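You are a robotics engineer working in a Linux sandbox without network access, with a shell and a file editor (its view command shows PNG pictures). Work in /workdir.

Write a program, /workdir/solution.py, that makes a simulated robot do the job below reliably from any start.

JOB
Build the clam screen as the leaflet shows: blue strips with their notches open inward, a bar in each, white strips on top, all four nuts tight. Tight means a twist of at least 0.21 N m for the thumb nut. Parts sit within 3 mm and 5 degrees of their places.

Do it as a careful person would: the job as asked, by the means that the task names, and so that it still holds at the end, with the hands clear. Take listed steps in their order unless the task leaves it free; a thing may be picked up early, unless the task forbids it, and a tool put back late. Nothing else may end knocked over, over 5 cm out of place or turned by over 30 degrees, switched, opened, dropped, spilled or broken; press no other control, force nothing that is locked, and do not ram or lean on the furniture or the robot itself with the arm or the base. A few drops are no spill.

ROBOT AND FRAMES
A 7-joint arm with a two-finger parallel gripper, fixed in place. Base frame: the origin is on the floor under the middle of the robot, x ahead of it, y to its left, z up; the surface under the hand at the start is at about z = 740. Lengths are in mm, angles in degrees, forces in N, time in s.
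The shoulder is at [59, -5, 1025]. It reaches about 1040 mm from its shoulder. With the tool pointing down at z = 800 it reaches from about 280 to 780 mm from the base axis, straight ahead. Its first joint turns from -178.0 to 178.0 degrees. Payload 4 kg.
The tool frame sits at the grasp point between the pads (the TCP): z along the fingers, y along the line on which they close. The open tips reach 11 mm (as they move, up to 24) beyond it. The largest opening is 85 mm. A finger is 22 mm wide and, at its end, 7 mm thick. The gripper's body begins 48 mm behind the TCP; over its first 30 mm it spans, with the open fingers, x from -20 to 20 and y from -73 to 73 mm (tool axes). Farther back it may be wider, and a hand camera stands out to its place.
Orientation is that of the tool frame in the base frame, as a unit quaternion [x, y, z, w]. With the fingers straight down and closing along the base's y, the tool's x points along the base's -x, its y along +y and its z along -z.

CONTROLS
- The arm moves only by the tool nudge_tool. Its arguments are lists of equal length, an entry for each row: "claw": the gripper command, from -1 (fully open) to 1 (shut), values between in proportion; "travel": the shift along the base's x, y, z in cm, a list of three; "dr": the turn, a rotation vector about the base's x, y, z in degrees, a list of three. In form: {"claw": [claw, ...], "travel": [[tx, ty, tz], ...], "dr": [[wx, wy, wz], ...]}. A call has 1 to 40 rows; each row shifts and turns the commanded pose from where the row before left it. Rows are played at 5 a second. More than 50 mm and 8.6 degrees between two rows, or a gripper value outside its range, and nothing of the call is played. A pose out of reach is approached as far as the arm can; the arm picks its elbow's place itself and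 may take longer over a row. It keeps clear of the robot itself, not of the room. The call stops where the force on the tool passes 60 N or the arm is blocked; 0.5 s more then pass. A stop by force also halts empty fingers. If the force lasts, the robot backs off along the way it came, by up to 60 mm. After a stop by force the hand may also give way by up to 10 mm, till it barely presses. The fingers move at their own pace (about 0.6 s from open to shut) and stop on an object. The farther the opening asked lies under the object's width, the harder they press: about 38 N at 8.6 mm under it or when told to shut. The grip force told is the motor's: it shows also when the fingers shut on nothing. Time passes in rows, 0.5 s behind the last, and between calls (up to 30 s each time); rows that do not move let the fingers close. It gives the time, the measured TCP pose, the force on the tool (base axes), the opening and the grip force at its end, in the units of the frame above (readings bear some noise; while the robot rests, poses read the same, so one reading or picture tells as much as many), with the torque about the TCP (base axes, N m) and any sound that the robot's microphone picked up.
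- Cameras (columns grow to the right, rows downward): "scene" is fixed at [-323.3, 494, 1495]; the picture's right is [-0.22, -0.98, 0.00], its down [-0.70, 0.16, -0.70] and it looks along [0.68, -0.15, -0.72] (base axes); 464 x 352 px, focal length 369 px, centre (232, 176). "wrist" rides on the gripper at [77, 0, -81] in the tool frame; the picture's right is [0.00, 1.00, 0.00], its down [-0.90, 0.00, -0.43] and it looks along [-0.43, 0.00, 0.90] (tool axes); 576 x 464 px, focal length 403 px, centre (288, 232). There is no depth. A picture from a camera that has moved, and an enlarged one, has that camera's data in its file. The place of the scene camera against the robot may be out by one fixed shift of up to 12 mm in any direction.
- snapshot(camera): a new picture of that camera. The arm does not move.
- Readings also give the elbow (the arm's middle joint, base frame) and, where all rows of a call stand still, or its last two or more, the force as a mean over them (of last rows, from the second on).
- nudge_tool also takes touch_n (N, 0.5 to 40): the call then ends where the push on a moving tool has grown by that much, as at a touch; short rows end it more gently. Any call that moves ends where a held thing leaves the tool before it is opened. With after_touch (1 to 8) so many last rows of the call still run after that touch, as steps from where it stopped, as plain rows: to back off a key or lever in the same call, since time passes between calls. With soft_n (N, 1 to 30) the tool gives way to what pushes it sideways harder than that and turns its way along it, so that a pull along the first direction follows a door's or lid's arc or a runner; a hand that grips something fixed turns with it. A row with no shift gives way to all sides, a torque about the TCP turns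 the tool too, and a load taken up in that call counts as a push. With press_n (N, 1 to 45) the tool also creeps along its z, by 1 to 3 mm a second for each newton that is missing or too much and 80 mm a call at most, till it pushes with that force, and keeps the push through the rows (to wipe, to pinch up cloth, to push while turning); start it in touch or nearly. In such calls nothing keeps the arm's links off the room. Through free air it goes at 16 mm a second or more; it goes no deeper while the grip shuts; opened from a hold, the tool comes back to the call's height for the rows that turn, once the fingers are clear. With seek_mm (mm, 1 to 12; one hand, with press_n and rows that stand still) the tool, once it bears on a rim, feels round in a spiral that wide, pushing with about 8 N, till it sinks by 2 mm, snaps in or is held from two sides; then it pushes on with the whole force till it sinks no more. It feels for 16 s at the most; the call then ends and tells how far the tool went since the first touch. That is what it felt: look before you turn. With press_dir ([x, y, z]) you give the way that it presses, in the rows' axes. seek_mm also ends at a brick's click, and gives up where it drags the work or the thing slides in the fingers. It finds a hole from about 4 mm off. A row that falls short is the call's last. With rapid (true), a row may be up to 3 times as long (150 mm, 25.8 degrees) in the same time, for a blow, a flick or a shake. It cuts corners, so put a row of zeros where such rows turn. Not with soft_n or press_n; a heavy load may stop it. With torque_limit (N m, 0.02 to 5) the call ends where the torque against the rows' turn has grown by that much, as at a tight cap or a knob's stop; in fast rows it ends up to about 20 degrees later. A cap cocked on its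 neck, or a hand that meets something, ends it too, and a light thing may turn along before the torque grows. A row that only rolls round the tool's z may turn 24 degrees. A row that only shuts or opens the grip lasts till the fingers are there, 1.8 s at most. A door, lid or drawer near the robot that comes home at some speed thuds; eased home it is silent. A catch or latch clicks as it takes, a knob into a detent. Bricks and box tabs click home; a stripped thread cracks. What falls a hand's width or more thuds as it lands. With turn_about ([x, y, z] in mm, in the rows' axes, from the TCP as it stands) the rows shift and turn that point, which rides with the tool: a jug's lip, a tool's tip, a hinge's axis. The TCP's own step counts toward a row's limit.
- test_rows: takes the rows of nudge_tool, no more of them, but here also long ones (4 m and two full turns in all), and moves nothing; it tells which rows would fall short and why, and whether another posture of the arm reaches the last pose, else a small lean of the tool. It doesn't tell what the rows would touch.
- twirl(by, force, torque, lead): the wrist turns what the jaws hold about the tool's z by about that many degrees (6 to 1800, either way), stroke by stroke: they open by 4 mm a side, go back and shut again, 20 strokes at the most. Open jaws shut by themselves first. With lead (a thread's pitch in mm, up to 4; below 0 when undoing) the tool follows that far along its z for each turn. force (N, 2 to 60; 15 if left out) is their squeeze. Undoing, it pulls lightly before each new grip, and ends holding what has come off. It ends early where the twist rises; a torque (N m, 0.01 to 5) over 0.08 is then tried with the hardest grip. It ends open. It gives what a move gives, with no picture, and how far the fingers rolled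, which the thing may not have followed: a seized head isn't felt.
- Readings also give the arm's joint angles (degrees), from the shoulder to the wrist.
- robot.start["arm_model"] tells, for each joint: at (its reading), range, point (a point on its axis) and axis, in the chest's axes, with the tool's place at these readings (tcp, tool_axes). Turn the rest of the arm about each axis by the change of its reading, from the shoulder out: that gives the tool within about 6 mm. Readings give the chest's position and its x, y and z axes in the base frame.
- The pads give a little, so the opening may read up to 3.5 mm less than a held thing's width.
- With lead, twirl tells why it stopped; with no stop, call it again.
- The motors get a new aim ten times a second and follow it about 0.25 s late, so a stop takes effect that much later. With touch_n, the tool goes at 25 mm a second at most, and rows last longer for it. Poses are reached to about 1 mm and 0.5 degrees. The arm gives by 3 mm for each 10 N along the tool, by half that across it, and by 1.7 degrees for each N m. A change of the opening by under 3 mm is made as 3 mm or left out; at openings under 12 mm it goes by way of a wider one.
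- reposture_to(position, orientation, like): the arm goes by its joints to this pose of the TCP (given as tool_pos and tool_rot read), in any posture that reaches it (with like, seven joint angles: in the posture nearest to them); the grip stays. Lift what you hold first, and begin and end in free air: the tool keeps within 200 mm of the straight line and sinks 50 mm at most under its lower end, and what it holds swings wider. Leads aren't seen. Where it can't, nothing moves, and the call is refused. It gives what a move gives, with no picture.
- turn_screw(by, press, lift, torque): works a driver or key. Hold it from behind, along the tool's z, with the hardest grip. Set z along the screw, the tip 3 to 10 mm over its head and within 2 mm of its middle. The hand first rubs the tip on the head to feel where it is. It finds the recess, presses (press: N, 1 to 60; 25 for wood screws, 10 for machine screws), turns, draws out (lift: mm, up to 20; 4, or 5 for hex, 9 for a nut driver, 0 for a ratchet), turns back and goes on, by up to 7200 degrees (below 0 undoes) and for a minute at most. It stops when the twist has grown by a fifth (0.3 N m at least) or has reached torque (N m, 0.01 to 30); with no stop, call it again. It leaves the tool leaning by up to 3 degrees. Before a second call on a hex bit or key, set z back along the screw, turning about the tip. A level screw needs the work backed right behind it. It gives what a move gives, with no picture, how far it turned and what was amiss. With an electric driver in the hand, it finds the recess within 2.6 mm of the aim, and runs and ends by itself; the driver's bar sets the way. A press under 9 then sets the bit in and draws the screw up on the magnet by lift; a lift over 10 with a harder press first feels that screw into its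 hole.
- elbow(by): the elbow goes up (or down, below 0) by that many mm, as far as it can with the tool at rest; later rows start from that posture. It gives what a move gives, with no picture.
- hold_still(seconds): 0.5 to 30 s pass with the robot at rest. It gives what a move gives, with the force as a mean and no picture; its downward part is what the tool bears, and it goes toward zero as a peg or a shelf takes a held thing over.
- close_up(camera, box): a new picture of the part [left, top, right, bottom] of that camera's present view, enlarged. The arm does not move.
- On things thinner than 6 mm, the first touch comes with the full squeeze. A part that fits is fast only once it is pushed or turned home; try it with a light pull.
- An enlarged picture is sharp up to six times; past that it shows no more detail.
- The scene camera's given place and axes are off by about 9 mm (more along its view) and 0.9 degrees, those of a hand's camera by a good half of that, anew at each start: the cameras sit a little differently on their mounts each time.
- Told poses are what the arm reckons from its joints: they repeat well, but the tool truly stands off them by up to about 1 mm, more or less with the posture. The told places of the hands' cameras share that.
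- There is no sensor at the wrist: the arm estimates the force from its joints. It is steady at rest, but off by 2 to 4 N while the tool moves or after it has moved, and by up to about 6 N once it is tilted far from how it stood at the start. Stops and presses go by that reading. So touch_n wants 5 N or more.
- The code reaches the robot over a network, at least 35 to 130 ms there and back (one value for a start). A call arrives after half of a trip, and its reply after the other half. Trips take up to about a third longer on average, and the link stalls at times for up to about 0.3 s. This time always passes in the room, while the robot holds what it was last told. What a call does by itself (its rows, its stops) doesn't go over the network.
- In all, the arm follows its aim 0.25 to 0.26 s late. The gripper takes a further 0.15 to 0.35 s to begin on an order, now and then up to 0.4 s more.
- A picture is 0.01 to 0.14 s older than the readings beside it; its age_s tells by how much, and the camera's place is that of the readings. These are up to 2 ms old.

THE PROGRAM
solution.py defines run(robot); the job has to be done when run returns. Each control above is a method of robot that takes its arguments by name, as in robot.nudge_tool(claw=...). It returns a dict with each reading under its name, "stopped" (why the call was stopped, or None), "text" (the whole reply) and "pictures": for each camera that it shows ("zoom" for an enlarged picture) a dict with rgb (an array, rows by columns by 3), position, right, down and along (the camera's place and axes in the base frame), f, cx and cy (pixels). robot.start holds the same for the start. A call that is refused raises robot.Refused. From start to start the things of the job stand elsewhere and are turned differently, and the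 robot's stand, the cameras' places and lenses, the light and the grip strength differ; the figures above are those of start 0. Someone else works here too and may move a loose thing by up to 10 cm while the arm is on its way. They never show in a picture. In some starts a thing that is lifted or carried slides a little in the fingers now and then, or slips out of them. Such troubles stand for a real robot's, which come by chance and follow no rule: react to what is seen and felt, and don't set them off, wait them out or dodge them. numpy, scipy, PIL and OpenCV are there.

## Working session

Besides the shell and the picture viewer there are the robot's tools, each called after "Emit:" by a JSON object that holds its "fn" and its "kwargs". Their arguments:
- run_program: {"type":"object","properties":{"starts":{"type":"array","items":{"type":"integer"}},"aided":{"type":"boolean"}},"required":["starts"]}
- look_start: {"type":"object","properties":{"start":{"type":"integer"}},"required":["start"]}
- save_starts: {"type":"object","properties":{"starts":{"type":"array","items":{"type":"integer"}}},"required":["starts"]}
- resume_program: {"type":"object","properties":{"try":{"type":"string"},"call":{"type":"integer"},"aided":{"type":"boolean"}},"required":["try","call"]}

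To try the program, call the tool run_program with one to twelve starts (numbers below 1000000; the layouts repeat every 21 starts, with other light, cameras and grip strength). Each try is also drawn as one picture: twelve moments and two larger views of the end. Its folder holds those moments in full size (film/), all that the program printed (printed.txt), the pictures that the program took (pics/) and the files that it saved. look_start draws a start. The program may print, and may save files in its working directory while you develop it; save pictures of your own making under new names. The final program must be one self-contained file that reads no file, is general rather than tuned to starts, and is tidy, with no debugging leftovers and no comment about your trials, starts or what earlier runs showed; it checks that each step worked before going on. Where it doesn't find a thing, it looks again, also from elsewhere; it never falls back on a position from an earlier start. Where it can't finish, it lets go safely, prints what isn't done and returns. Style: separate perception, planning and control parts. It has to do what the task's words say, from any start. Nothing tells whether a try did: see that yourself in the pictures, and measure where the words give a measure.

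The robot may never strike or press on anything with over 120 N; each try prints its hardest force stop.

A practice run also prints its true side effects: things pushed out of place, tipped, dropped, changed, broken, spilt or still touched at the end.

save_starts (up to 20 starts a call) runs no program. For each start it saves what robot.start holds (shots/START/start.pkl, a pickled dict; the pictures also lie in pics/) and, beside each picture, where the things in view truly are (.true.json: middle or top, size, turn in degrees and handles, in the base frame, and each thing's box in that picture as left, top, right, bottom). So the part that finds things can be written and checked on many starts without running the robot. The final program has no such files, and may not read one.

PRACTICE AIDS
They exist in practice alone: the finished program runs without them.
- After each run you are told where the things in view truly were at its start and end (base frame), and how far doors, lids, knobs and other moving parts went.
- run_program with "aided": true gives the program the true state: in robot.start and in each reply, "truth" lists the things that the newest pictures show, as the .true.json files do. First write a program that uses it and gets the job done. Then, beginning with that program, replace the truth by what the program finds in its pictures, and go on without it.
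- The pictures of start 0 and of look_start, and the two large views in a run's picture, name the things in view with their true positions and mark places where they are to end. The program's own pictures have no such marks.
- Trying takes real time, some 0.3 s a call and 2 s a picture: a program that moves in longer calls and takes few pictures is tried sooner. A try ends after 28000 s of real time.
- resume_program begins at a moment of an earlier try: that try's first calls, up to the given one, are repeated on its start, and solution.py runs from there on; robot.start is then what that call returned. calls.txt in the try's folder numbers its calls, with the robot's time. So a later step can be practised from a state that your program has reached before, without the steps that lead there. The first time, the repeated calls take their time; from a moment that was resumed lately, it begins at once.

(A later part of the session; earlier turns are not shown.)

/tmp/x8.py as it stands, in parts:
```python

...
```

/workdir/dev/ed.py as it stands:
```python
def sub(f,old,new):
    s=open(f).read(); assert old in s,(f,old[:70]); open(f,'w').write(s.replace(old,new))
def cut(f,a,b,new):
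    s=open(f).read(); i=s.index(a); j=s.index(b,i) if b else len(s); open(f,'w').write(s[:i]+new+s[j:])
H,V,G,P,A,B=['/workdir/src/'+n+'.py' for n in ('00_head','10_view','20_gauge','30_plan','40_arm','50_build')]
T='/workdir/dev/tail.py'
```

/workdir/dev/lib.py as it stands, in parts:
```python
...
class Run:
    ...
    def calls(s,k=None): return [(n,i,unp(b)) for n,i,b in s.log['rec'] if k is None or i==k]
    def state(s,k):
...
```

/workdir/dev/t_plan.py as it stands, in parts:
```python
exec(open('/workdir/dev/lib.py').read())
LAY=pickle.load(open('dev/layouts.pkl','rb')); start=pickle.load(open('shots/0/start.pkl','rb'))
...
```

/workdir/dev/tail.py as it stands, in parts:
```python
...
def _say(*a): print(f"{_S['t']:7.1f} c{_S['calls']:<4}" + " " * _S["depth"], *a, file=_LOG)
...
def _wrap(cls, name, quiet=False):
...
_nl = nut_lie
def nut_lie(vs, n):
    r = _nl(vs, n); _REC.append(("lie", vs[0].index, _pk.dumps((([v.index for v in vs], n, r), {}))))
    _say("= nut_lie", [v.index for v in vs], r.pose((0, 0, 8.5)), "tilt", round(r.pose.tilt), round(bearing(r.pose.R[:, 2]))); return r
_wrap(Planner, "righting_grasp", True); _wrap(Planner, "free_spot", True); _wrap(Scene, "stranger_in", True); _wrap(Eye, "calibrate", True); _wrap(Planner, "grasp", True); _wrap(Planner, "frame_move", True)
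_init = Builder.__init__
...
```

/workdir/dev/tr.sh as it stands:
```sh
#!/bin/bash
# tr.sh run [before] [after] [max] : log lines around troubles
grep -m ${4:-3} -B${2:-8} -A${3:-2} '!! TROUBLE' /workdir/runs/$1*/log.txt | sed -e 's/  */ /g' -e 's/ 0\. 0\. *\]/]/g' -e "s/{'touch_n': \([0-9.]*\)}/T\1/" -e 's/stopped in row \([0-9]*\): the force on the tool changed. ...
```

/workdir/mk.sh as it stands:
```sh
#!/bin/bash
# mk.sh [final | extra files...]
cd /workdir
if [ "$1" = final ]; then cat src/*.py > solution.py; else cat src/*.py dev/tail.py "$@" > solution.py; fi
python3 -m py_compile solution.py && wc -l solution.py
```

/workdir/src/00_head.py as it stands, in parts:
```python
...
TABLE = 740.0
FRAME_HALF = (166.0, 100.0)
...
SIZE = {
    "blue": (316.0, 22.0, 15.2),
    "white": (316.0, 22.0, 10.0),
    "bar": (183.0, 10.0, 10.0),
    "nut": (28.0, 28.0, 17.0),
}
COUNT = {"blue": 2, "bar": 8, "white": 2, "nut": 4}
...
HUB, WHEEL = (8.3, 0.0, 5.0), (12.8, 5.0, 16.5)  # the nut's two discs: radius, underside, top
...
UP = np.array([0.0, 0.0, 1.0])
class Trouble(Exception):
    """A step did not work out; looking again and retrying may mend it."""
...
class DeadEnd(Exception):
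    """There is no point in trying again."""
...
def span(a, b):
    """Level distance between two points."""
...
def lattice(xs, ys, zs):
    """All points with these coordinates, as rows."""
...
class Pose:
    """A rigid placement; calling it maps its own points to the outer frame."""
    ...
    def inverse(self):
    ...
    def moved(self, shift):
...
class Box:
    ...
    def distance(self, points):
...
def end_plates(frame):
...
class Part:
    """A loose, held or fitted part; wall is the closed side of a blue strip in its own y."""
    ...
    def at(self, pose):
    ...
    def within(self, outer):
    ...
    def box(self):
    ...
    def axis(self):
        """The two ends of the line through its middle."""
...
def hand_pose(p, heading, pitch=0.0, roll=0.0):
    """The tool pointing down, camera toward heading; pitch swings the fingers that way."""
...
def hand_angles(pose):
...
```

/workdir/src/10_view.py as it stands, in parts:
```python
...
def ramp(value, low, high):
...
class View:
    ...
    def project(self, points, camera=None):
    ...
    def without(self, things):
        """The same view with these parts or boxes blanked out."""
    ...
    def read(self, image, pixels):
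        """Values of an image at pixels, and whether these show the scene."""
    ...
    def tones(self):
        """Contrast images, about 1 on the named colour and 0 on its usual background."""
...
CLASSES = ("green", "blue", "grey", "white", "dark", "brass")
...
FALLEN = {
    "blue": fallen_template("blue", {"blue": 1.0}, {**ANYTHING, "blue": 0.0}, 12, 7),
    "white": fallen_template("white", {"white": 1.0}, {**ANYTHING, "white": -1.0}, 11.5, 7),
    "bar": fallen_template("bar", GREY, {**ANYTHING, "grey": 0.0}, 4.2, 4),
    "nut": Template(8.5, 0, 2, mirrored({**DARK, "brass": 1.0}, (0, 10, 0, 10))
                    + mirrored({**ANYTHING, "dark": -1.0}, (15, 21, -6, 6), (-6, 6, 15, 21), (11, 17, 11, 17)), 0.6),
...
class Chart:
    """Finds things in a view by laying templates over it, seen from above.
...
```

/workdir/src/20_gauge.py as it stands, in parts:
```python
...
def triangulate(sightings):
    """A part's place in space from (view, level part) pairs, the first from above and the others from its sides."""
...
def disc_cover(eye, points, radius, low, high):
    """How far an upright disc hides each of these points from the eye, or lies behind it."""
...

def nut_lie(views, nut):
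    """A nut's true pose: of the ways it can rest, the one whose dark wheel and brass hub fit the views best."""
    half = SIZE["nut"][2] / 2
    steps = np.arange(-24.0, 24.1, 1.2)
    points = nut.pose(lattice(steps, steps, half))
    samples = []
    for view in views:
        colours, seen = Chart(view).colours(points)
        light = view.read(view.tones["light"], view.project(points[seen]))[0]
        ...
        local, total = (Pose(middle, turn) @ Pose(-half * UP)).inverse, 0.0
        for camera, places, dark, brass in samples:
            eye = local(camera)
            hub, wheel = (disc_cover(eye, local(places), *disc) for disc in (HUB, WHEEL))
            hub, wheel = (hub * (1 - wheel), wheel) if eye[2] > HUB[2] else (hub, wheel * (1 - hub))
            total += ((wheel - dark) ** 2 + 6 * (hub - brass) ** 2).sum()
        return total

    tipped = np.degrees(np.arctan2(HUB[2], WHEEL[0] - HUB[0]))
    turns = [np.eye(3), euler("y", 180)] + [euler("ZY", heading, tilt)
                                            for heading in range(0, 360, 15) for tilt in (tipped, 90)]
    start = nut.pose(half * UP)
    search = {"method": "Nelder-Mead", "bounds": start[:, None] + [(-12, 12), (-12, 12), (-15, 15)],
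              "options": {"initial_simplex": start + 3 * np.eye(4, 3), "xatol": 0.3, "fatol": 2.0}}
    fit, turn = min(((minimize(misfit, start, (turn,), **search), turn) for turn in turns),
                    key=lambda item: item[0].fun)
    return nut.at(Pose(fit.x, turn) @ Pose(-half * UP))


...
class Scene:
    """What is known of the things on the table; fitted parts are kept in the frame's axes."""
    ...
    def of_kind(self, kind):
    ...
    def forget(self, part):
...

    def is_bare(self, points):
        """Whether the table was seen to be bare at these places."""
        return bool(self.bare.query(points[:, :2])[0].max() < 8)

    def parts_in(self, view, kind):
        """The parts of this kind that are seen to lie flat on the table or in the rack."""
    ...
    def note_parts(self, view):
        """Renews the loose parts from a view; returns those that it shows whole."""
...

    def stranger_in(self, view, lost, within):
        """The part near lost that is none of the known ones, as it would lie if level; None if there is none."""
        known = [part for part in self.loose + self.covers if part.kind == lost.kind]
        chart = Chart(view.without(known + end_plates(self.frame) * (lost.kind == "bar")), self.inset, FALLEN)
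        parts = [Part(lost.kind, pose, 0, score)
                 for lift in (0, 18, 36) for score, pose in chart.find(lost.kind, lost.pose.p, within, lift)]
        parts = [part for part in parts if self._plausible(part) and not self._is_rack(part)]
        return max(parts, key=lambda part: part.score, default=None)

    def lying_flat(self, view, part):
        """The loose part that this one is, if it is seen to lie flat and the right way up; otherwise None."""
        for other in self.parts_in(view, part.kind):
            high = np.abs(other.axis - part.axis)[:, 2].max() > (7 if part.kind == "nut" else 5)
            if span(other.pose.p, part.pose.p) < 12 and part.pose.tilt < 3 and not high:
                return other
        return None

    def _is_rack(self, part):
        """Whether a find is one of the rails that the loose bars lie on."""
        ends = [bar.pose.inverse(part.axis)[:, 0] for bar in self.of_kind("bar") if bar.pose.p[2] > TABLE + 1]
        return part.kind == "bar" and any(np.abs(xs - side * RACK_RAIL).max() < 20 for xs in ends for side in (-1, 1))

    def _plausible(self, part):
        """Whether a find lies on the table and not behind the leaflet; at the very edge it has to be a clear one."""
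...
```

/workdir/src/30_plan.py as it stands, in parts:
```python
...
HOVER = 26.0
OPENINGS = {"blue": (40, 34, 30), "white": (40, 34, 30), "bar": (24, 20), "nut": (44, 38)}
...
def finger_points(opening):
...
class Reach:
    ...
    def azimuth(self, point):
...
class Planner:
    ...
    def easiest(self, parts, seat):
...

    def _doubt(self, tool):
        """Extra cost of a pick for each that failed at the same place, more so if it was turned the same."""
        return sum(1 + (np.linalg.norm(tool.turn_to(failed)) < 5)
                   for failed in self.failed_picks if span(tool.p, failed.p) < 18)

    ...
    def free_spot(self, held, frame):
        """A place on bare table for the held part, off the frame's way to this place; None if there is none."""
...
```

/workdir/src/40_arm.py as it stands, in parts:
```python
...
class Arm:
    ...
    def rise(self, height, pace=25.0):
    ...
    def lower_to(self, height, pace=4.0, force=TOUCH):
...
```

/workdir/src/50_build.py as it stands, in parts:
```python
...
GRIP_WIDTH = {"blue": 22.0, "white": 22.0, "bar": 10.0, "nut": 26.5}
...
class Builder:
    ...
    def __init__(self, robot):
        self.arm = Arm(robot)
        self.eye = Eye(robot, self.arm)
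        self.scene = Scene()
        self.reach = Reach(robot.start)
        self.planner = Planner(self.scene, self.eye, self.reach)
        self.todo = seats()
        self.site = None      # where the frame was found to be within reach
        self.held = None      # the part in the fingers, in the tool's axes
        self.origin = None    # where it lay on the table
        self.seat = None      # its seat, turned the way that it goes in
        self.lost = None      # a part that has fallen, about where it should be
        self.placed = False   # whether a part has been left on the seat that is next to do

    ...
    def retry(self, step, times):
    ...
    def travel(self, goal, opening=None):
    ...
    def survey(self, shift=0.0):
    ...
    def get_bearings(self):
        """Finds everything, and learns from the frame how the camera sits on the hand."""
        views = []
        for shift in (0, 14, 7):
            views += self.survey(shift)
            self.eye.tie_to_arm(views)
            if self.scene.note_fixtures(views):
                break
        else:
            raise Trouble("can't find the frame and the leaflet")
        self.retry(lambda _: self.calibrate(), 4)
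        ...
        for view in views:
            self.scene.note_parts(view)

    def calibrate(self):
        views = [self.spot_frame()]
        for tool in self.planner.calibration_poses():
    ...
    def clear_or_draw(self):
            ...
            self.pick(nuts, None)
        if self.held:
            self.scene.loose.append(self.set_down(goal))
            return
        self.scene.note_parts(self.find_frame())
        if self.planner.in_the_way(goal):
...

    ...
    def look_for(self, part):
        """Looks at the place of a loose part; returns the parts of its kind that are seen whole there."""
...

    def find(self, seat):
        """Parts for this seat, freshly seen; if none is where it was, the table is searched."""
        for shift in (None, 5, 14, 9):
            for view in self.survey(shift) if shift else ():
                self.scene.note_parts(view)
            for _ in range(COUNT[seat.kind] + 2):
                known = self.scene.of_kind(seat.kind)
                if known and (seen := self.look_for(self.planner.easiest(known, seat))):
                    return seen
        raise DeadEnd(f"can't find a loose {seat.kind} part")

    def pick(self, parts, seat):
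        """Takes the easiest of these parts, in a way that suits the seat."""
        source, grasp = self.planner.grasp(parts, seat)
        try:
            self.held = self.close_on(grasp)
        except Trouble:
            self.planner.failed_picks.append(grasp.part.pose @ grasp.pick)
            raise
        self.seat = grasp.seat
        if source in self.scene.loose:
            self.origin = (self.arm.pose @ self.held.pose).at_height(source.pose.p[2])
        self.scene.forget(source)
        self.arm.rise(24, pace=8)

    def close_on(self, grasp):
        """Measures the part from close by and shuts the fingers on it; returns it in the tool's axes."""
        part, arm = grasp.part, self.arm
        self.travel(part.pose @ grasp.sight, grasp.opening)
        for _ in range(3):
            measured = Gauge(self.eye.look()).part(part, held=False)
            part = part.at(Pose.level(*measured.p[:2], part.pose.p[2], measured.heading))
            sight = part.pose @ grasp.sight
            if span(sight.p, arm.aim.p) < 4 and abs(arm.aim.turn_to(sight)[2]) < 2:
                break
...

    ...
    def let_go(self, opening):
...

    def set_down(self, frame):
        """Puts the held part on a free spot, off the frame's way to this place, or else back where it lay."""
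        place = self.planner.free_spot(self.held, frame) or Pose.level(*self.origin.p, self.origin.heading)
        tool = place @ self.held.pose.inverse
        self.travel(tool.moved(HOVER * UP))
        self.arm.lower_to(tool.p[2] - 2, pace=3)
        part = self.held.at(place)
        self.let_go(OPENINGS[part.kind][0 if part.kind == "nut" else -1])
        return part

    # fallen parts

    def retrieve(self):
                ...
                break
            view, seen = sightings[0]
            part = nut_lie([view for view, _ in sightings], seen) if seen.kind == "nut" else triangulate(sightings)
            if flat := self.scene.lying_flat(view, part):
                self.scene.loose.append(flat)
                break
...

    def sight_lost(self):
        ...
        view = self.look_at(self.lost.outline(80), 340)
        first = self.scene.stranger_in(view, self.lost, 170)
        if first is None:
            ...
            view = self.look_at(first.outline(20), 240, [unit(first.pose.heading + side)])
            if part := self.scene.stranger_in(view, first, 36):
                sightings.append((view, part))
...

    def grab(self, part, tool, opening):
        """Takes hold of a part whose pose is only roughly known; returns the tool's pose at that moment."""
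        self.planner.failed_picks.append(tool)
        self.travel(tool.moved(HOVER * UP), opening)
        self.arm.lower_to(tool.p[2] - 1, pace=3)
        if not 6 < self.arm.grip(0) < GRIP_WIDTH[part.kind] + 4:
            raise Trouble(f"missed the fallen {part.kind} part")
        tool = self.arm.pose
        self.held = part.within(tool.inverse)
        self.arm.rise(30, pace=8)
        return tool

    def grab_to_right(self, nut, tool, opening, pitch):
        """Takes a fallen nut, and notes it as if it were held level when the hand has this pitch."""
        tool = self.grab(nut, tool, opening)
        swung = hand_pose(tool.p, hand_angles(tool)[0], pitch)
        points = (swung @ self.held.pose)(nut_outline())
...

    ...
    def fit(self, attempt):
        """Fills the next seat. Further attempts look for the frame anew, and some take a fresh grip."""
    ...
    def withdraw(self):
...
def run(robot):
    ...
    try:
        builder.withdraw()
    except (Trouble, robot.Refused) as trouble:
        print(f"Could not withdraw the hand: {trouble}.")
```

View /tmp/a.png

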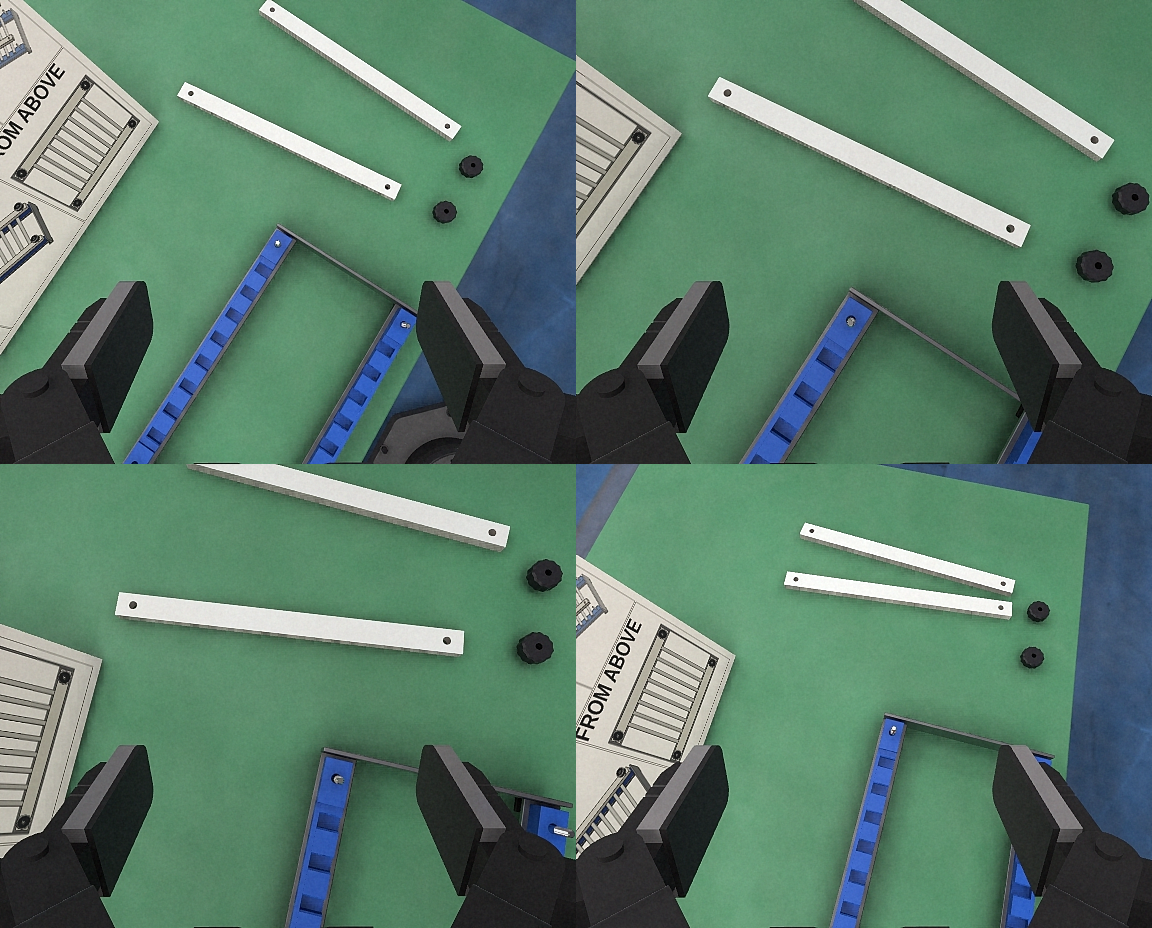

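```bash
cd /workdir && cp -r src /tmp/src_027 && python3 - <<'E'
exec(open('dev/ed.py').read())
cut(G,'def nut_lie(','    tipped = ','''def meeting_point(sightings):
    """Where the lines of sight to a part's middle come closest to each other."""
    eyes = np.array([view.camera.p for view, _ in sightings])
    rays = np.array([part.axis.mean(0) for _, part in sightings]) - eyes
    across = np.array([np.eye(3) - np.outer(ray, ray) / (ray @ ray) for ray in rays])
    return np.linalg.solve(across.sum(0), np.einsum("kij,kj->i", across, eyes))


def nut_lie(sightings):
    """A nut's true pose: of the ways it can rest, the one whose dark wheel and brass hub fit the views best."""
    half = SIZE["nut"][2] / 2
    start = np.maximum(meeting_point(sightings), (-np.inf, -np.inf, TABLE + half))
    steps = np.arange(-24.0, 24.1, 1.2)
    points = start + lattice(steps, steps, 0)
    samples = []
    for view, _ in sightings:
        colours, seen = Chart(view).colours(points)
        light = view.read(view.tones["light"], view.project(points[seen]))[0]
        green, dark, brass = (colours[seen, CLASSES.index(name)] for name in ("green", "dark", "brass"))
        dark = np.maximum(ramp(dark, 0.5, 0.95), ramp(light, 0.42, 0.32) * (1 - brass))
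        weight = np.maximum(green + dark + brass, 0.25).clip(max=1)  # other colours may lie in front of the nut
        samples.append((view.camera.p, points[seen], dark, brass, weight))

    def misfit(middle, turn):
        local, total = (Pose(middle, turn) @ Pose(-half * UP)).inverse, 0.0
        for camera, places, dark, brass, weight in samples:
            eye = local(camera)
            hub, wheel = (disc_cover(eye, local(places), *disc) for disc in (HUB, WHEEL))
            hub, wheel = (hub * (1 - wheel), wheel) if eye[2] > HUB[2] else (hub, wheel * (1 - hub))
            total += weight @ ((wheel - dark) ** 2 + 6 * (hub - brass) ** 2)
        return total

''')
sub(G,'''    start = nut.pose(half * UP)
    search = {"method": "Nelder-Mead", "bounds": start[:, None] + [(-12, 12), (-12, 12), (-15, 15)],
''','''    bounds = start[:, None] + [(-12, 12), (-12, 12), (max(-20, TABLE + half - 2 - start[2]), 15)]
    search = {"method": "Nelder-Mead", "bounds": bounds,
''')
sub(G,'return nut.at(Pose(fit.x, turn) @ Pose(-half * UP))','return Part("nut", Pose(fit.x, turn) @ Pose(-half * UP))')
sub(G,'''    def is_bare(self, points):''','''    def note_covered_table(self):
        """Counts the table under the frame, the strips and the nuts as bare, since these may be gone later."""
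        things = [(self.frame, FRAME_HALF)] + [(part.pose, np.divide(SIZE[part.kind][:2], 2))
                                               for part in self.loose if part.kind != "bar"]
        cells = np.vstack([pose(lattice(*[np.arange(-half - 20, half + 25, 10) for half in halves], 0))
                           for pose, halves in things])[:, :2]
        self.bare = KDTree(np.vstack([self.bare.data, cells[self.bare.query(cells)[0] > 5]]))

    def is_bare(self, points):''')
cut(G,'    def lying_flat(','    def _is_rack','''    def lying_flat(self, views, part):
        """The loose part that this one is, if it lies on the table the right way up; otherwise None.

        Taken to lie there, it has to appear at the same place in all views.
        """
        seen = [other for view in views for other in self.parts_in(view, part.kind) if span(other.pose.p, part.pose.p) < 12]
        if not seen or part.pose.tilt > 6:
            return None
        level = np.abs(seen[0].axis - part.axis)[:, 2].max() < (7 if part.kind == "nut" else 4)
        steady = len(seen) == len(views) and all(
            np.abs(seen[0].pose.inverse(other.axis)[:, 1]).max() < 2 for other in seen)
        return seen[0] if level or steady else None

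''')
sub(P,'''    def _doubt(self, tool):''','''    def misses_on(self, part):
        """How many picks have failed where this part lies."""
        return sum(part.box.distance(np.r_[failed.p[:2], part.axis[:, 2].mean()]) < 12 for failed in self.failed_picks)

    def _doubt(self, tool):''')
sub(B,'self.origin = None    # where it lay on the table','self.origin = None    # the tool\'s pose when it was taken off the table')
sub(B,'''            self.scene.note_parts(view)

    def calibrate''','''            self.scene.note_parts(view)
        self.scene.note_covered_table()

    def calibrate''')
cut(B,'    def find(self, seat):','    def close_on','''    def find(self, seat):
        """Parts for this seat, freshly seen; if none is where it was, the table is searched."""
        for shift in (None, 5, 14, 9):
            views = self.survey(shift) if shift else []
            for view in views:
                self.scene.note_parts(view)
            for _ in range(COUNT[seat.kind] + 2):
                known = self.scene.of_kind(seat.kind)
                if known and (seen := self.look_for(self.planner.easiest(known, seat))):
                    return seen
            strangers = [part for view in views if (part := self.scene.stranger_in(view, seat.kind))]
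            if strangers and shift > 5:
                self.lost = max(strangers, key=lambda part: part.score - 0.1 * self.planner.misses_on(part))
                raise Trouble(f"a {seat.kind} part lies askew")
        raise DeadEnd(f"can't find a loose {seat.kind} part")

    def pick(self, parts, seat):
        """Takes the easiest of these parts, in a way that suits the seat; one that resists counts as fallen."""
        source, grasp = self.planner.grasp(parts, seat)
        try:
            self.held = self.close_on(grasp)
        except Trouble:
            self.planner.failed_picks.append(grasp.part.pose @ grasp.pick)
            if source in self.scene.loose and self.planner.misses_on(source) > 1:
                self.scene.forget(source)
                self.lost = source
            raise
        self.seat = grasp.seat
        if source in self.scene.loose:
            self.origin = self.arm.pose
        self.scene.forget(source)
        self.arm.rise(24, pace=8)

''')
cut(B,'    def set_down(self','    # fallen parts','''    def set_down(self, frame):
        """Puts the held part on a free spot, off the frame's way to this place, or else back where it lay."""
        place = self.planner.free_spot(self.held, frame)
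        tool = place @ self.held.pose.inverse if place else self.origin
        self.travel(tool.moved(HOVER * UP))
        self.arm.lower_to(tool.p[2] - 2, pace=3)
        part = self.held.within(tool)
        self.let_go(OPENINGS[part.kind][0 if part.kind == "nut" else -1])
        return part.at(Pose.level(*part.pose.p[:2], TABLE, part.pose.heading))

''')
sub(B,'''            view, seen = sightings[0]
            part = nut_lie([view for view, _ in sightings], seen) if seen.kind == "nut" else triangulate(sightings)
            if flat := self.scene.lying_flat(view, part):
''','''            part = nut_lie(sightings) if self.lost.kind == "nut" else triangulate(sightings)
            flat = self.scene.lying_flat([view for view, _ in sightings], part)
            if flat and self.planner.misses_on(flat) < 2:
''')
sub(B,'self.scene.stranger_in(view, self.lost, 170)','self.scene.stranger_in(view, self.lost.kind, self.lost.pose.p, 170)')
sub(B,'self.scene.stranger_in(view, first, 36)','self.scene.stranger_in(view, first.kind, first.pose.p, 36)')
cut(G,'    def stranger_in(','        parts = [part for part in parts if self._plausible(part) and','''    def stranger_in(self, view, kind, near=None, within=None):
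        """A part of this kind that is none of the known ones, as it would lie if level; None if there is none."""
        known = [part for part in self.loose + self.covers if part.kind == kind]
        chart = Chart(view.without(known + end_plates(self.frame) * (kind == "bar")), self.inset, FALLEN)
        parts = [Part(kind, pose, 0, score) for lift in (0, 18, 36) for score, pose in chart.find(kind, near, within, lift)]
''')
sub(B,'''        self.planner.failed_picks.append(tool)
        self.travel(tool.moved(HOVER * UP), opening)
        self.arm.lower_to(tool.p[2] - 1, pace=3)
''','''        room = tool(finger_points(GRIP_WIDTH[part.kind]))[:, 2].min() - TABLE - 1
        deeper = min(1 + 3 * self.planner.misses_on(part), room)
        self.planner.failed_picks.append(tool)
        self.travel(tool.moved(HOVER * UP), opening)
        self.arm.lower_to(tool.p[2] - deeper, pace=3)
''')
sub(B,'''        tool = self.arm.pose
        self.held = part.within(tool.inverse)
        self.arm.rise(30, pace=8)
        return tool
''','''        self.origin = self.arm.pose
        self.held = part.within(self.origin.inverse)
        self.arm.rise(30, pace=8)
''')
sub(B,'''is only roughly known; returns the tool's pose at that moment."""''','''is only roughly known, reaching deeper after each miss."""''')
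sub(B,'''        tool = self.grab(nut, tool, opening)
        swung = hand_pose(tool.p, hand_angles(tool)[0], pitch)''','''        self.grab(nut, tool, opening)
        swung = hand_pose(self.origin.p, hand_angles(self.origin)[0], pitch)''')
sub(B,'''        if self.held:
            self.set_down(self.scene.frame)
        self.travel(self.reach.pose((self.reach.azimuth(self.arm.pose.p), 470, TABLE + 330, 0, 0, 0)))
''','''        """Puts down what is still held, and takes the hand up and clear of the work."""
        if self.held:
            self.set_down(self.scene.frame)
        self.travel(self.reach.pose((self.reach.azimuth(self.arm.pose.p), 470, TABLE + 330, 0, 0, 0)))
''')
sub(B,'''        builder.withdraw()
''','''        builder.retry(lambda _: builder.withdraw(), 3)
''')
sub(T,'''def nut_lie(vs, n):
    r = _nl(vs, n); _REC.append(("lie", vs[0].index, _pk.dumps((([v.index for v in vs], n, r), {}))))
    _say("= nut_lie", [v.index for v in vs], r.pose((0, 0, 8.5)),''','''def nut_lie(s):
    r = _nl(s); _REC.append(("lie2", s[0][0].index, _pk.dumps((([(v.index, p) for v, p in s], r), {}))))
    _say("= nut_lie", [v.index for v, _ in s], meeting_point(s), r.pose((0, 0, 8.5)),''')
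sub(T,'_wrap(Scene, "stranger_in", True);','_wrap(Scene, "stranger_in", True); _wrap(Scene, "lying_flat", True);')
E
cat > dev/t_lie.py <<'E'
exec(open('/workdir/dev/lib.py').read())
import os
for d in sorted(glob.glob('runs/02[5-9]*')+glob.glob('runs/0[3-9]*')):
    if len(sys.argv)>1 and not any(a in d for a in sys.argv[1:]): continue
    R=Run(os.path.basename(d)); n=0
    for name,i,(a,k) in R.calls():
        if name not in('lie','lie2','tri'): continue
        sc=Scene(); sc.__dict__.update(R.state(i)['scene']); t=time.process_time()
        if name=='lie':
            n+=1
            if n>3: continue
            vs=[R.view(j) for j in a[0]]; s=[(vs[0],a[1])]+[(v,p) for v in vs[1:] if (p:=sc.stranger_in(v,'nut',a[1].pose.p,36))]
        else: s=[(R.view(j),p) for j,p in a[0]]
        r=nut_lie(s) if name!='tri' else triangulate(s)
        f=sc.lying_flat([v for v,_ in s],r)
        seen=[[o for o in sc.parts_in(v,r.kind) if span(o.pose.p,r.pose.p)<12] for v,_ in s]
        dev=[round(float(np.abs(seen[0][0].pose.inverse(o[0].axis)[:,1]).max()),1) if o and seen[0] else None for o in seen]
        print(os.path.basename(d),i,r.kind,r.axis.mean(0).round(),(r.axis[:,2]-740).round(),'tilt',round(r.pose.tilt),'flat' if f else '-',dev,round(np.ptp([s[0][1].pose.inverse(v.camera.p)[1] for v,_ in s])),round(time.process_time()-t))
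E
python3 dev/t_lie.py; sed -i 's/glob.glob(.runs\/02\[5-9\]\*.)/glob.glob("runs\/02[4-9]*")/' dev/t_lie.py; python3 dev/t_lie.py 024
```

```text
026_start48 61 white [800. 273. 749.] [ 7. 11.] tilt 1 flat [0.0, 0.1, 1.1] 104 1
026_start59 48 white [783. 108. 753.] [14. 12.] tilt 0 flat [0.0, 1.1, 1.0] 141 1
026_start59 69 white [772. 236. 748.] [8. 8.] tilt 0 flat [0.0, 1.4, 1.0] 109 1
026_start59 85 nut [315. 423. 752.] [12. 12.] tilt 0 flat [0.0, 0.8, 0.6] 232 0
026_start59 95 nut [254. 401. 746.] [6. 6.] tilt 0 - [None, None, None] 235 0
026_start59 105 nut [451. 272. 753.] [13. 13.] tilt 0 flat [0.0, 2.0, 0.0] 244 0
026_start59 114 nut [513. 213. 745.] [5. 5.] tilt 0 - [None, None, None] 244 0
027_start48 43 white [822. 274. 752.] [20.  4.] tilt 3 flat [0.0, 0.2, 0.7] 71 1
027_start48 47 white [853. 198. 750.] [ 9. 10.] tilt 0 flat [0.0, 0.7, 0.6] 182 1
027_start59 39 white [787. 117. 750.] [10. 10.] tilt 0 flat [0.0, 0.7, 1.1] 201 1
027_start59 42 white [119. 717. 750.] [10. 10.] tilt 0 flat [0.0, 0.2, 0.1] 358 1
027_start59 45 white [130. 721. 751.] [11. 11.] tilt 0 flat [0.0, 0.3, 0.3] 360 1
027_start59 48 white [131. 720. 748.] [9. 7.] tilt 0 flat [0.0, 2.1, 0.7] 353 2
027_start59 82 white [816. 227. 750.] [12.  9.] tilt 1 flat [0.0, 0.4, 0.6] 142 1
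027_start59 85 white [129. 760. 750.] [10. 10.] tilt 0 flat [0.0, 1.5, 0.9] 164 1
027_start59 88 white [130. 725. 750.] [10.  9.] tilt 0 flat [0.0, 0.7, 0.7] 357 1
027_start59 104 nut [398. 351. 746.] [6. 6.] tilt 0 flat [0.0, None, None, None] 174 4
027_start59 109 nut [398. 351. 747.] [7. 7.] tilt 0 - [None, None, None, None] 156 4
027_start59 114 nut [398. 351. 747.] [7. 7.] tilt 0 - [None, None, None, None] 156 4
024_start22 21 blue [589. 200. 773.] [ 8. 58.] tilt 9 - [0.0, None, None] 282 2
024_start22 33 blue [100. 491. 747.] [7. 7.] tilt 0 flat [0.0, 2.0, 2.1] 331 2
024_start22 45 bar [472. 441. 778.] [39. 38.] tilt 0 - [None, None, None] 328 5
024_start22 55 bar [369. 512. 747.] [6. 7.] tilt 0 flat [None, None, None] 287 2
024_start22 65 bar [175. 538. 746.] [6. 6.] tilt 0 flat [0.0, 4.2, 1.5] 254 3
024_start22 75 bar [336. 606. 751.] [ 6. 16.] tilt 3 - [None, None, None] 274 3
024_start22 85 bar [354. 613. 752.] [12. 12.] tilt 0 flat [0.0, 0.2, 0.2] 177 2
024_start22 89 bar [354. 614. 752.] [11. 12.] tilt 0 flat [0.0, 0.7, 0.6] 282 2
024_start22 99 bar [301. 679. 760.] [20. 19.] tilt 0 - [None, None, None] 175 3
024_start22 109 bar [253. 729. 758.] [18. 18.] tilt 0 flat [0.0, 1.4, 1.2] 110 1
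024_start22 113 bar [250. 729. 760.] [20. 20.] tilt 0 flat [0.0, 1.3, 1.1] 92 1
024_start22 117 bar [252. 729. 760.] [20. 19.] tilt 0 flat [0.0, 1.2, 1.6] 91 1
024_start22 121 bar [255. 729. 759.] [20. 19.] tilt 0 flat [0.0, 1.1, 1.2] 93 1
024_start22 125 bar [255. 729. 760.] [20. 20.] tilt 0 flat [0.0, 1.3, 1.3] 91 1
024_start22 129 bar [254. 729. 759.] [19. 19.] tilt 0 flat [0.0, 1.2, 1.4] 91 1
024_start22 133 bar [252. 729. 758.] [18. 18.] tilt 0 flat [0.0, 1.4, 0.9] 92 1
024_start22 137 bar [255. 729. 759.] [20. 19.] tilt 0 flat [0.0, 1.5, 1.1] 93 1
024_start22 141 bar [255. 729. 758.] [18. 18.] tilt 0 flat [0.0, 1.3, 1.4] 92 1
024_start22 145 bar [255. 729. 759.] [19. 18.] tilt 0 flat [0.0, 1.1, 1.3] 91 1
024_start22 149 bar [250. 729. 759.] [19. 19.] tilt 0 flat [0.0, 0.9, 1.8] 92 2
```

```bash
cd /workdir && python3 - <<'E'
exec(open('dev/ed.py').read())
cut(G,'    def lying_flat(','    def _is_rack','''    def lying_flat(self, views, part):
        """The loose part that this one is, if it is seen to lie on the table the right way up; otherwise None."""
        slack = {"white": 9, "nut": 7}.get(part.kind, 4)
        for other in (other for view in views for other in self.parts_in(view, part.kind)):
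            if span(other.pose.p, part.pose.p) < 12 and part.pose.tilt < 4 and (part.axis - other.axis)[:, 2].mean() < slack:
                return other
        return None

''')
sub('dev/t_lie.py',"r=nut_lie(s) if name!='tri' else","r=nut_lie(s) if s[0][1].kind=='nut' else")
E
python3 dev/t_lie.py 026_start59 027 | cut -c1-90; ./mk.sh /tmp/x8.py
```

```text
026_start59 48 white [783. 108. 753.] [14. 12.] tilt 0 flat [0.0, 1.1, 1.0] 141 1
026_start59 69 white [772. 236. 748.] [8. 8.] tilt 0 flat [0.0, 1.4, 1.0] 109 1
026_start59 85 nut [315. 423. 746.] [6. 6.] tilt 0 flat [0.0, 0.8, 0.6] 232 3
026_start59 95 nut [254. 401. 748.] [8. 8.] tilt 180 - [None, None, None] 235 3
026_start59 105 nut [452. 271. 750.] [21.  0.] tilt 48 - [0.0, 2.0, 0.0] 244 3
026_start59 114 nut [512. 213. 749.] [9. 9.] tilt 180 - [None, None, None] 244 3
027_start48 43 white [822. 274. 752.] [20.  4.] tilt 3 flat [0.0, 0.2, 0.7] 71 1
027_start48 47 white [853. 198. 750.] [ 9. 10.] tilt 0 flat [0.0, 0.7, 0.6] 182 1
027_start59 39 white [787. 117. 750.] [10. 10.] tilt 0 flat [0.0, 0.7, 1.1] 201 1
027_start59 42 white [119. 717. 750.] [10. 10.] tilt 0 flat [0.0, 0.2, 0.1] 358 1
027_start59 45 white [130. 721. 751.] [11. 11.] tilt 0 flat [0.0, 0.3, 0.3] 360 1
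027_start59 48 white [131. 720. 748.] [9. 7.] tilt 0 flat [0.0, 2.1, 0.7] 353 1
027_start59 82 white [816. 227. 750.] [12.  9.] tilt 1 flat [0.0, 0.4, 0.6] 142 1
027_start59 85 white [129. 760. 750.] [10. 10.] tilt 0 flat [0.0, 1.5, 0.9] 164 1
027_start59 88 white [130. 725. 750.] [10.  9.] tilt 0 flat [0.0, 0.7, 0.7] 357 1
027_start59 104 nut [398. 351. 746.] [6. 6.] tilt 0 flat [0.0, None, None, None] 174 4
027_start59 109 nut [398. 351. 747.] [7. 7.] tilt 0 - [None, None, None, None] 156 4
027_start59 114 nut [398. 351. 747.] [7. 7.] tilt 0 - [None, None, None, None] 156 4
2136 solution.py
```

Emit:
{"fn": "run_program", "kwargs": {"starts": [48,59], "aided": true}}

```text
start 48: the program ran to its end; ended at 2093 s after 560 calls; force stops 0; side effects: none; picture: runs/028_start48/film.png
truly, at the start (base frame, mm): screen frame middle [614.0, 460.0, 769.0], turned -60.0 degrees; steel bar middle [198.0, 666.0, 750.0], turned -28.0 degrees; steel bar middle [224.0, 650.0, 750.0], turned -28.0 degrees; steel bar middle [251.0, 637.0, 750.0], turned -28.0 degrees; steel bar middle [279.0, 626.0, 750.0], turned -28.0 degrees; steel bar middle [306.0, 613.0, 750.0], turned -28.0 degrees; steel bar middle [331.0, 597.0, 750.0], turned -28.0 degrees; steel bar middle [357.0, 580.0, 750.0], turned -28.0 degrees; steel bar middle [384.0, 568.0, 750.0], turned -28.0 degrees; notched strip middle [727.0, 266.0, 748.0], turned 46.0 degrees; clamp strip middle [874.0, 229.0, 745.0], turned 44.0 degrees; notched strip middle [837.0, 259.0, 748.0], turned -135.0 degrees; clamp strip middle [899.0, 155.0, 745.0], turned 41.0 degrees; thumb nut middle [482.0, 320.0, 748.0], turned -93.0 degrees; thumb nut middle [558.0, 264.0, 748.0], turned -56.0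 degrees; thumb nut middle [556.0, 184.0, 748.0], turned 130.0 degrees
truly, at the end (base frame, mm): screen frame middle [535.0, 350.0, 769.0], turned -45.0 degrees; steel bar middle [198.0, 666.0, 750.0], turned -28.0 degrees; steel bar middle [224.0, 650.0, 750.0], turned -28.0 degrees; steel bar middle [251.0, 637.0, 750.0], turned -28.0 degrees; steel bar middle [279.0, 626.0, 750.0], turned -28.0 degrees; steel bar middle [306.0, 613.0, 750.0], turned -28.0 degrees; steel bar middle [331.0, 597.0, 750.0], turned -28.0 degrees; steel bar middle [357.0, 580.0, 750.0], turned -28.0 degrees; steel bar middle [384.0, 568.0, 750.0], turned -28.0 degrees; notched strip middle [475.0, 289.0, 768.0], turned 135.0 degrees; clamp strip middle [475.0, 290.0, 780.0], turned 135.0 degrees; notched strip middle [595.0, 411.0, 768.0], turned -45.0 degrees; clamp strip middle [595.0, 411.0, 780.0], turned -45.0 degrees; thumb nut middle [577.0, 189.0, 794.0], turned 0.0 degrees; thumb nut middle [696.0, 310.0, 794.0], turned -79.0 degrees; thumb nut middle [373.0, 391.0, 794.0], turned 134.0 degrees
solution.py:2059: UserWarning: Gimbal lock detected. Setting third angle to zero since it is not possible to uniquely determine all angles.
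  if not quiet: _say(">", name, *map(_fmt, a))
troubles: 10

start 59: the program ran to its end; ended at 1760 s after 443 calls; force stops 0; side effects: none; picture: runs/028_start59/film.png
truly, at the start (base frame, mm): screen frame middle [540.0, 457.0, 769.0], turned -33.0 degrees; steel bar middle [193.0, 728.0, 750.0], turned -33.0 degrees; steel bar middle [216.0, 709.0, 750.0], turned -33.0 degrees; steel bar middle [242.0, 693.0, 750.0], turned -33.0 degrees; steel bar middle [269.0, 680.0, 750.0], turned -33.0 degrees; steel bar middle [294.0, 664.0, 750.0], turned -33.0 degrees; steel bar middle [318.0, 645.0, 750.0], turned -33.0 degrees; steel bar middle [342.0, 626.0, 750.0], turned -33.0 degrees; steel bar middle [368.0, 611.0, 750.0], turned -33.0 degrees; notched strip middle [640.0, 249.0, 748.0], turned 47.0 degrees; clamp strip middle [745.0, 181.0, 745.0], turned 45.0 degrees; notched strip middle [696.0, 217.0, 748.0], turned 51.0 degrees; clamp strip middle [805.0, 58.0, 745.0], turned -163.0 degrees; thumb nut middle [249.0, 511.0, 748.0], turned 52.0 degrees; thumb nut middle [333.0, 372.0, 748.0], turned 10.0 degrees; thumb nut middle [188.0, 533.0, 748.0], turned 21.0 degrees
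truly, at the end (base frame, mm): screen frame middle [500.0, 408.0, 769.0], turned -47.0 degrees; steel bar middle [193.0, 728.0, 750.0], turned -33.0 degrees; steel bar middle [216.0, 709.0, 750.0], turned -33.0 degrees; steel bar middle [242.0, 693.0, 750.0], turned -33.0 degrees; steel bar middle [269.0, 680.0, 750.0], turned -33.0 degrees; steel bar middle [294.0, 664.0, 750.0], turned -33.0 degrees; steel bar middle [318.0, 645.0, 750.0], turned -33.0 degrees; steel bar middle [342.0, 626.0, 750.0], turned -33.0 degrees; steel bar middle [368.0, 611.0, 750.0], turned -33.0 degrees; notched strip middle [438.0, 350.0, 768.0], turned 133.0 degrees; clamp strip middle [437.0, 351.0, 780.0], turned 133.0 degrees; notched strip middle [563.0, 466.0, 768.0], turned -47.0 degrees; clamp strip middle [563.0, 466.0, 780.0], turned 133.0 degrees; thumb nut middle [340.0, 455.0, 794.0], turned -2.0 degrees; thumb nut middle [660.0, 361.0, 794.0], turned -50.0 degrees; thumb nut middle [535.0, 246.0, 794.0], turned 165.0 degrees
solution.py:2059: UserWarning: Gimbal lock detected. Setting third angle to zero since it is not possible to uniquely determine all angles.
  if not quiet: _say(">", name, *map(_fmt, a))
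troubles: 6
```

```bash
cd /workdir; dev/sum.sh 028; for r in runs/028*; do echo $r; grep -E 'nut_lie|lying_flat|righting_grasp|free_spot|triangulate' $r/log.txt | sed -e 's/  */ /g' | cut -c1-150; done; dev/tr.sh 028_start48 3 0 12 | grep -B3 'TROUBLE' | grep -v 'EXP\|test drop' | grep -B2 TROUBLE | cut -c1-260
```

```text
== 028_start48
S DRAW SETDOWN DRAW SETDOWN DRAW SETDOWN DRAW SETDOWN DRAW O(49) O(39) u18.9 L0.24 O(49) u18.8 L0.49 
   381.1 c140 !! TROUBLE fit pic42 test drop

   411.7 c156 !! TROUBLE line_up pic48 the part slipped out of the fingers
O(49) u34.3 L2.02 top0.60 top0.70 
   506.5 c197 !! TROUBLE fit pic60 test drop

   520.7 c205 !! TROUBLE sight_lost pic64 can't make out how the fallen white part lies
O(50) O(36) u34.0 L2.07 top0.60 top0.60 
   632.8 c254 !! TROUBLE fit pic77 test drop
u51.4 t910 t900 t372! 
   886.7 c297 !! TROUBLE fit pic88 test drop
SETDOWN SETDOWN u51.1 t870 t900 t412! 
   1269.5 c371 !! TROUBLE fit pic107 test drop
u51.4 t910 t720 t611! S S 
   1588.2 c446 !! TROUBLE find pic135 a nut part lies askew

   1643.3 c459 !! TROUBLE grab pic140 missed the fallen nut part
SETDOWN SETDOWN SETDOWN 
   1855.6 c525 !! TROUBLE fit pic159 test drop
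u51.4 t880 t900 t382! 
== 028_start59
S DRAW O(50) u19.4 L1.57 O(48) u19.3 L0.51 
   224.3 c102 !! TROUBLE fit pic33 test drop
O(49) O(36) O(39) O(38) u35.7 L1.88 
   338.0 c153 !! TROUBLE fit pic48 test drop
O(45) O(36) u34.3 L1.26 
   425.6 c197 !! TROUBLE fit pic61 test drop
SETDOWN SETDOWN u51.4 t930 t900 t335! 
   788.8 c272 !! TROUBLE fit pic80 test drop
SETDOWN SETDOWN u51.9 t900 t890 t383! 
   1151.0 c342 !! TROUBLE fit pic99 test drop
SETDOWN SETDOWN u51.4 t910 t890 t383 t39! 
   1522.1 c412 !! TROUBLE fit pic118 test drop
u51.1 t870 t900 t412! 
runs/028_start48
 108.0 c44 = free_spot pic19 [680. 100. 740. 9.15 0. 0. ]
 144.8 c54 = free_spot pic21 [120. 680. 740. 84.96 0. 0. ]
 185.3 c64 = free_spot pic23 [730. 50. 740. 4.26 0. 0. ]
 221.2 c74 = free_spot pic25 [320. 460. 740. 60.52 0. 0. ]
 394.9 c148 = triangulate [(44, 0.9), (45, 0.91), (46, 0.91)] white[847.94 241.23 748.24 49.75 0. 0. ]w0 [13.24 13.24] truth [(4, [852.0, 243.0, 745.0
 394.9 c148 = lying_flat pic46 white[851.33 243.38 740. 49.75 0. 0. ]w0
 425.1 c164 = triangulate [(50, 0.92), (51, 0.93), (52, 0.92)] white[846.32 240.86 744.87 50.12 0. 0. ]w0 [9.87 9.87] truth [(2, [845.0, 239.0, 745.0]
 425.1 c164 = lying_flat pic52 white[845.37 239.65 740. 50.13 0. 0. ]w0
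 533.0 c213 = triangulate [(66, 0.9), (67, 0.9), (68, 0.88)] white[878.97 179.24 745.43 40.25 -0. 0. ]w0 [10.43 10.43] truth [(31, [899.0, 155.0, 768.
 533.0 c213 = lying_flat pic68 white[875.05 175.36 740. 40.37 0. 0. ]w0
 649.7 c265 = nut_lie [79, 80, 81, 82] [334.31 378.58 752.64] [334.53 378.82 748.84] tilt 0 0
 649.7 c265 = lying_flat pic82 nut[333.71 377.87 740. 0. 0. 0. ]w0
 904.0 c307 = nut_lie [90, 91, 92, 93] [ 82.1 663.8 747.06] [ 81.88 663.79 749.3 ] tilt 180 0
 904.0 c307 = lying_flat pic93 None
 904.0 c307 = righting_grasp pic93 [[ 88.46 663.79 766.18 0. 30. 180. ],44,55]
 919.7 c311 = free_spot pic93 [680. 180. 740. 106.18 0. 0. ]
 965.8 c323 = nut_lie [94, 95, 96, 97] [675.34 184.02 757.65] [675.36 183.04 753.09] tilt 90 105
 965.8 c323 = lying_flat pic97 None
 965.8 c323 = righting_grasp pic97 [[673.61 189.56 766.07 105. 20. 180. ],44,55]
 981.9 c327 = free_spot pic97 [680. 180. 740. 106.18 0. 0. ]
 1024.3 c338 = nut_lie [98, 99, 100, 101] [681.39 176.78 753.26] [681.21 176.41 747.63] tilt 0 0
 1024.3 c338 = lying_flat pic101 nut[681.83 177.28 740. 0. 0. 0. ]w0
 1634.0 c456 = nut_lie [137, 138, 139] [331.63 381.23 747.11] [332.75 382.65 748.69] tilt 180 0
 1634.0 c456 = lying_flat pic140 None
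 1634.0 c456 = righting_grasp pic140 [[339.1 384.35 766.18 15. 30. 180. ],38,55]
 1663.4 c471 = nut_lie [142, 143, 144] [332.64 382.08 748.24] [333.06 382.19 749.05] tilt 180 0
 1663.4 c471 = lying_flat pic145 None
 1663.4 c471 = righting_grasp pic145 [[328.57 382.19 766.07 180. 20. 180. ],44,55]
 1680.6 c475 = free_spot pic145 [650. 130. 740. 102.42 0. 0. ]
 1719.4 c486 = nut_lie [146, 147, 148, 149] [651.86 131.51 755.78] [651.87 131.03 752.78] tilt 90 105
 1719.4 c486 = lying_flat pic149 None
 1719.4 c486 = righting_grasp pic149 [[649.59 139.55 766.18 105. 30. 180. ],44,55]
 1736.4 c490 = free_spot pic149 [650. 130. 740. 102.42 0. 0. ]
 1777.0 c501 = nut_lie [150, 151, 152, 153] [655.95 109.29 755.06] [655.65 109.88 752.09] tilt 90 -75
 1777.0 c501 = lying_flat pic153 None
 1777.0 c501 = righting_grasp pic153 [[657.94 101.36 766.18 -75. 30. 180. ],44,55]
 1790.8 c505 = free_spot pic153 [650. 130. 740. 102.42 0. 0. ]
 1835.8 c516 = nut_lie [154, 155, 156, 157] [648.26 130.6 752.9 ] [647.96 130.35 747.19] tilt 0 0
 1835.8 c516 = lying_flat pic157 nut[649.66 131.05 740. 0. 0. 0. ]w0
 1871.8 c535 = nut_lie [161, 162, 163, 164] [620.54 249.61 753.64] [620.63 249.08 746.6 ] tilt 0 0
 1871.8 c535 = lying_flat pic164 nut[621.26 249.29 740. 0. 0. 0. ]w0
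runs/028_start59
 237.4 c110 = triangulate [(35, 0.92), (36, 0.93), (37, 0.93)] white[728.1 210.61 742.46 52.37 -0.41 0. ]w0 [6.33 8.58] truth [(4, [725.0, 208.0, 745.
 237.4 c110 = lying_flat pic37 white[726.58 209.15 740. 52.25 0. 0. ]w0
 352.2 c161 = triangulate [(50, 0.92), (51, 0.92), (52, 0.91)] white[791.36 94.31 744.77 21.75 0.76 -0. ]w0 [11.88 7.67] truth [(1, [792.0, 94.0, 745.
 352.2 c161 = lying_flat pic52 white[792.81 94.49 740. 22. 0. 0. ]w0
 442.0 c208 = nut_lie [63, 64, 65, 66] [333.88 413.14 757.06] [335.34 413.94 752.78] tilt 90 -105
 442.0 c208 = lying_flat pic66 None
 442.0 c208 = righting_grasp pic66 [[334.76 411.77 765.93 60. 0. 180. ],33,0]
 455.7 c212 = free_spot pic66 [640. 220. 740. 20.78 0. 0. ]
 496.3 c223 = nut_lie [67, 68, 69, 70] [638.34 218.16 755.39] [638.43 218.63 752.51] tilt 90 -150
 496.3 c223 = lying_flat pic70 None
 496.3 c223 = righting_grasp pic70 [[ 632.59 215.25 766.07 -150. 20. -180. ],44,55]
 516.1 c228 = free_spot pic70 [603.75 178.03 740. 108.14 0. 0. ]
 565.2 c240 = nut_lie [71, 72, 73, 74] [606.42 175.4 752.48] [606.56 175.26 746.71] tilt 0 0
 565.2 c240 = lying_flat pic74 nut[606.22 175.64 740. 0. 0. 0. ]w0
 802.3 c282 = nut_lie [82, 83, 84, 85] [679.32 227.36 747.68] [679.22 226.88 749.35] tilt 180 0
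 802.3 c282 = lying_flat pic85 None
 802.3 c282 = righting_grasp pic85 [[680.92 220.53 766.18 -75. 30. 180. ],44,55]
 817.3 c286 = free_spot pic85 [603.75 178.03 740. 108.14 0. 0. ]
 863.7 c298 = nut_lie [86, 87, 88, 89] [605.36 182.77 755.56] [605.55 182.24 753.21] tilt 90 105
 863.7 c298 = lying_flat pic89 None
 863.7 c298 = righting_grasp pic89 [[603.27 190.76 766.18 105. 30. 180. ],44,55]
 878.0 c302 = free_spot pic89 [603.75 178.03 740. 108.14 0. 0. ]
 918.6 c313 = nut_lie [90, 91, 92, 93] [605.67 177.32 752.47] [605.57 177.05 746.67] tilt 0 0
 918.6 c313 = lying_flat pic93 nut[605.24 177.24 740. 0. 0. 0. ]w0
 1166.9 c352 = nut_lie [101, 102, 103, 104] [418.61 272.33 746.9 ] [418.22 272.17 747.92] tilt 180 0
 1166.9 c352 = lying_flat pic104 None
 1166.9 c352 = righting_grasp pic104 [[423.91 275.46 766.18 30. 30. 180. ],44,55]
 1178.8 c356 = free_spot pic104 [230. 520. 740. -18.1 0. 0. ]
 1216.5 c367 = nut_lie [105, 106, 107, 108] [231.05 518.68 756.42] [230.9 519.01 753.33] tilt 90 -30
 1216.5 c367 = lying_flat pic108 None
 1216.5 c367 = righting_grasp pic108 [[234.83 516.75 766.28 -30. 10. 180. ],44,55]
 1229.2 c371 = free_spot pic108 [203.39 540.68 740. 165.15 0. 0. ]
 1275.0 c383 = nut_lie [109, 110, 111, 112] [206.42 539.51 752.85] [206.49 539.44 747.15] tilt 0 0
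 1275.0 c383 = lying_flat pic112 nut[205.6 538.96 740. 0. 0. 0. ]w0
 1538.3 c422 = nut_lie [120, 121, 122, 123] [582.03 297.75 753.41] [581.89 297.13 746.89] tilt 0 0
 1538.3 c422 = lying_flat pic123 nut[583.73 298.01 740. 0. 0. 0. ]w0
 410.1 c155 > line_up
 411.7 c156 . nudge 17 [765.4, 207.8, 845.2] F [1.5, 1.0, 0.3] w 0.0 q [15, 61, 15, 47, -33, 64, -113] stopped in row 5: the held thing left the tool; the commanded pose is now the measured 
 411.7 c156 !! TROUBLE line_up pic48 the part slipped out of the fingers
--
 520.7 c204 . nudge 4 [747.8, 281.9, 954.1] F [1.0, -2.2, 1.6] w 85.1 q [49, 61, 31, 44, 18, 67, -80] 
 520.7 c205 = stranger_in pic64 white[866.2 177.58 758. 40.25]w0
 520.7 c205 !! TROUBLE sight_lost pic64 can't make out how the fallen white part lies
--
 1588.2 c446 = stranger_in pic135 None
 1588.2 c446 = stranger_in pic135 nut[331.92 382.3 740. 0.]w0
 1588.2 c446 !! TROUBLE find pic135 a nut part lies askew
--
 1641.9 c458 . nudge 9 T8.0 [337.9, 385.1, 787.9] F [-1.6, -0.4, 0.2] w 38.1 q [55, 58, 20, 71, -29, 83, -12] TOUCH5
 1643.3 c459 . nudge 1 [338.4, 385.2, 789.2] F [-2.3, 1.9, 2.0] w 0.0 q [55, 58, 20, 71, -29, 83, -13] 
 1643.3 c459 !! TROUBLE grab pic140 missed the fallen nut part
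```

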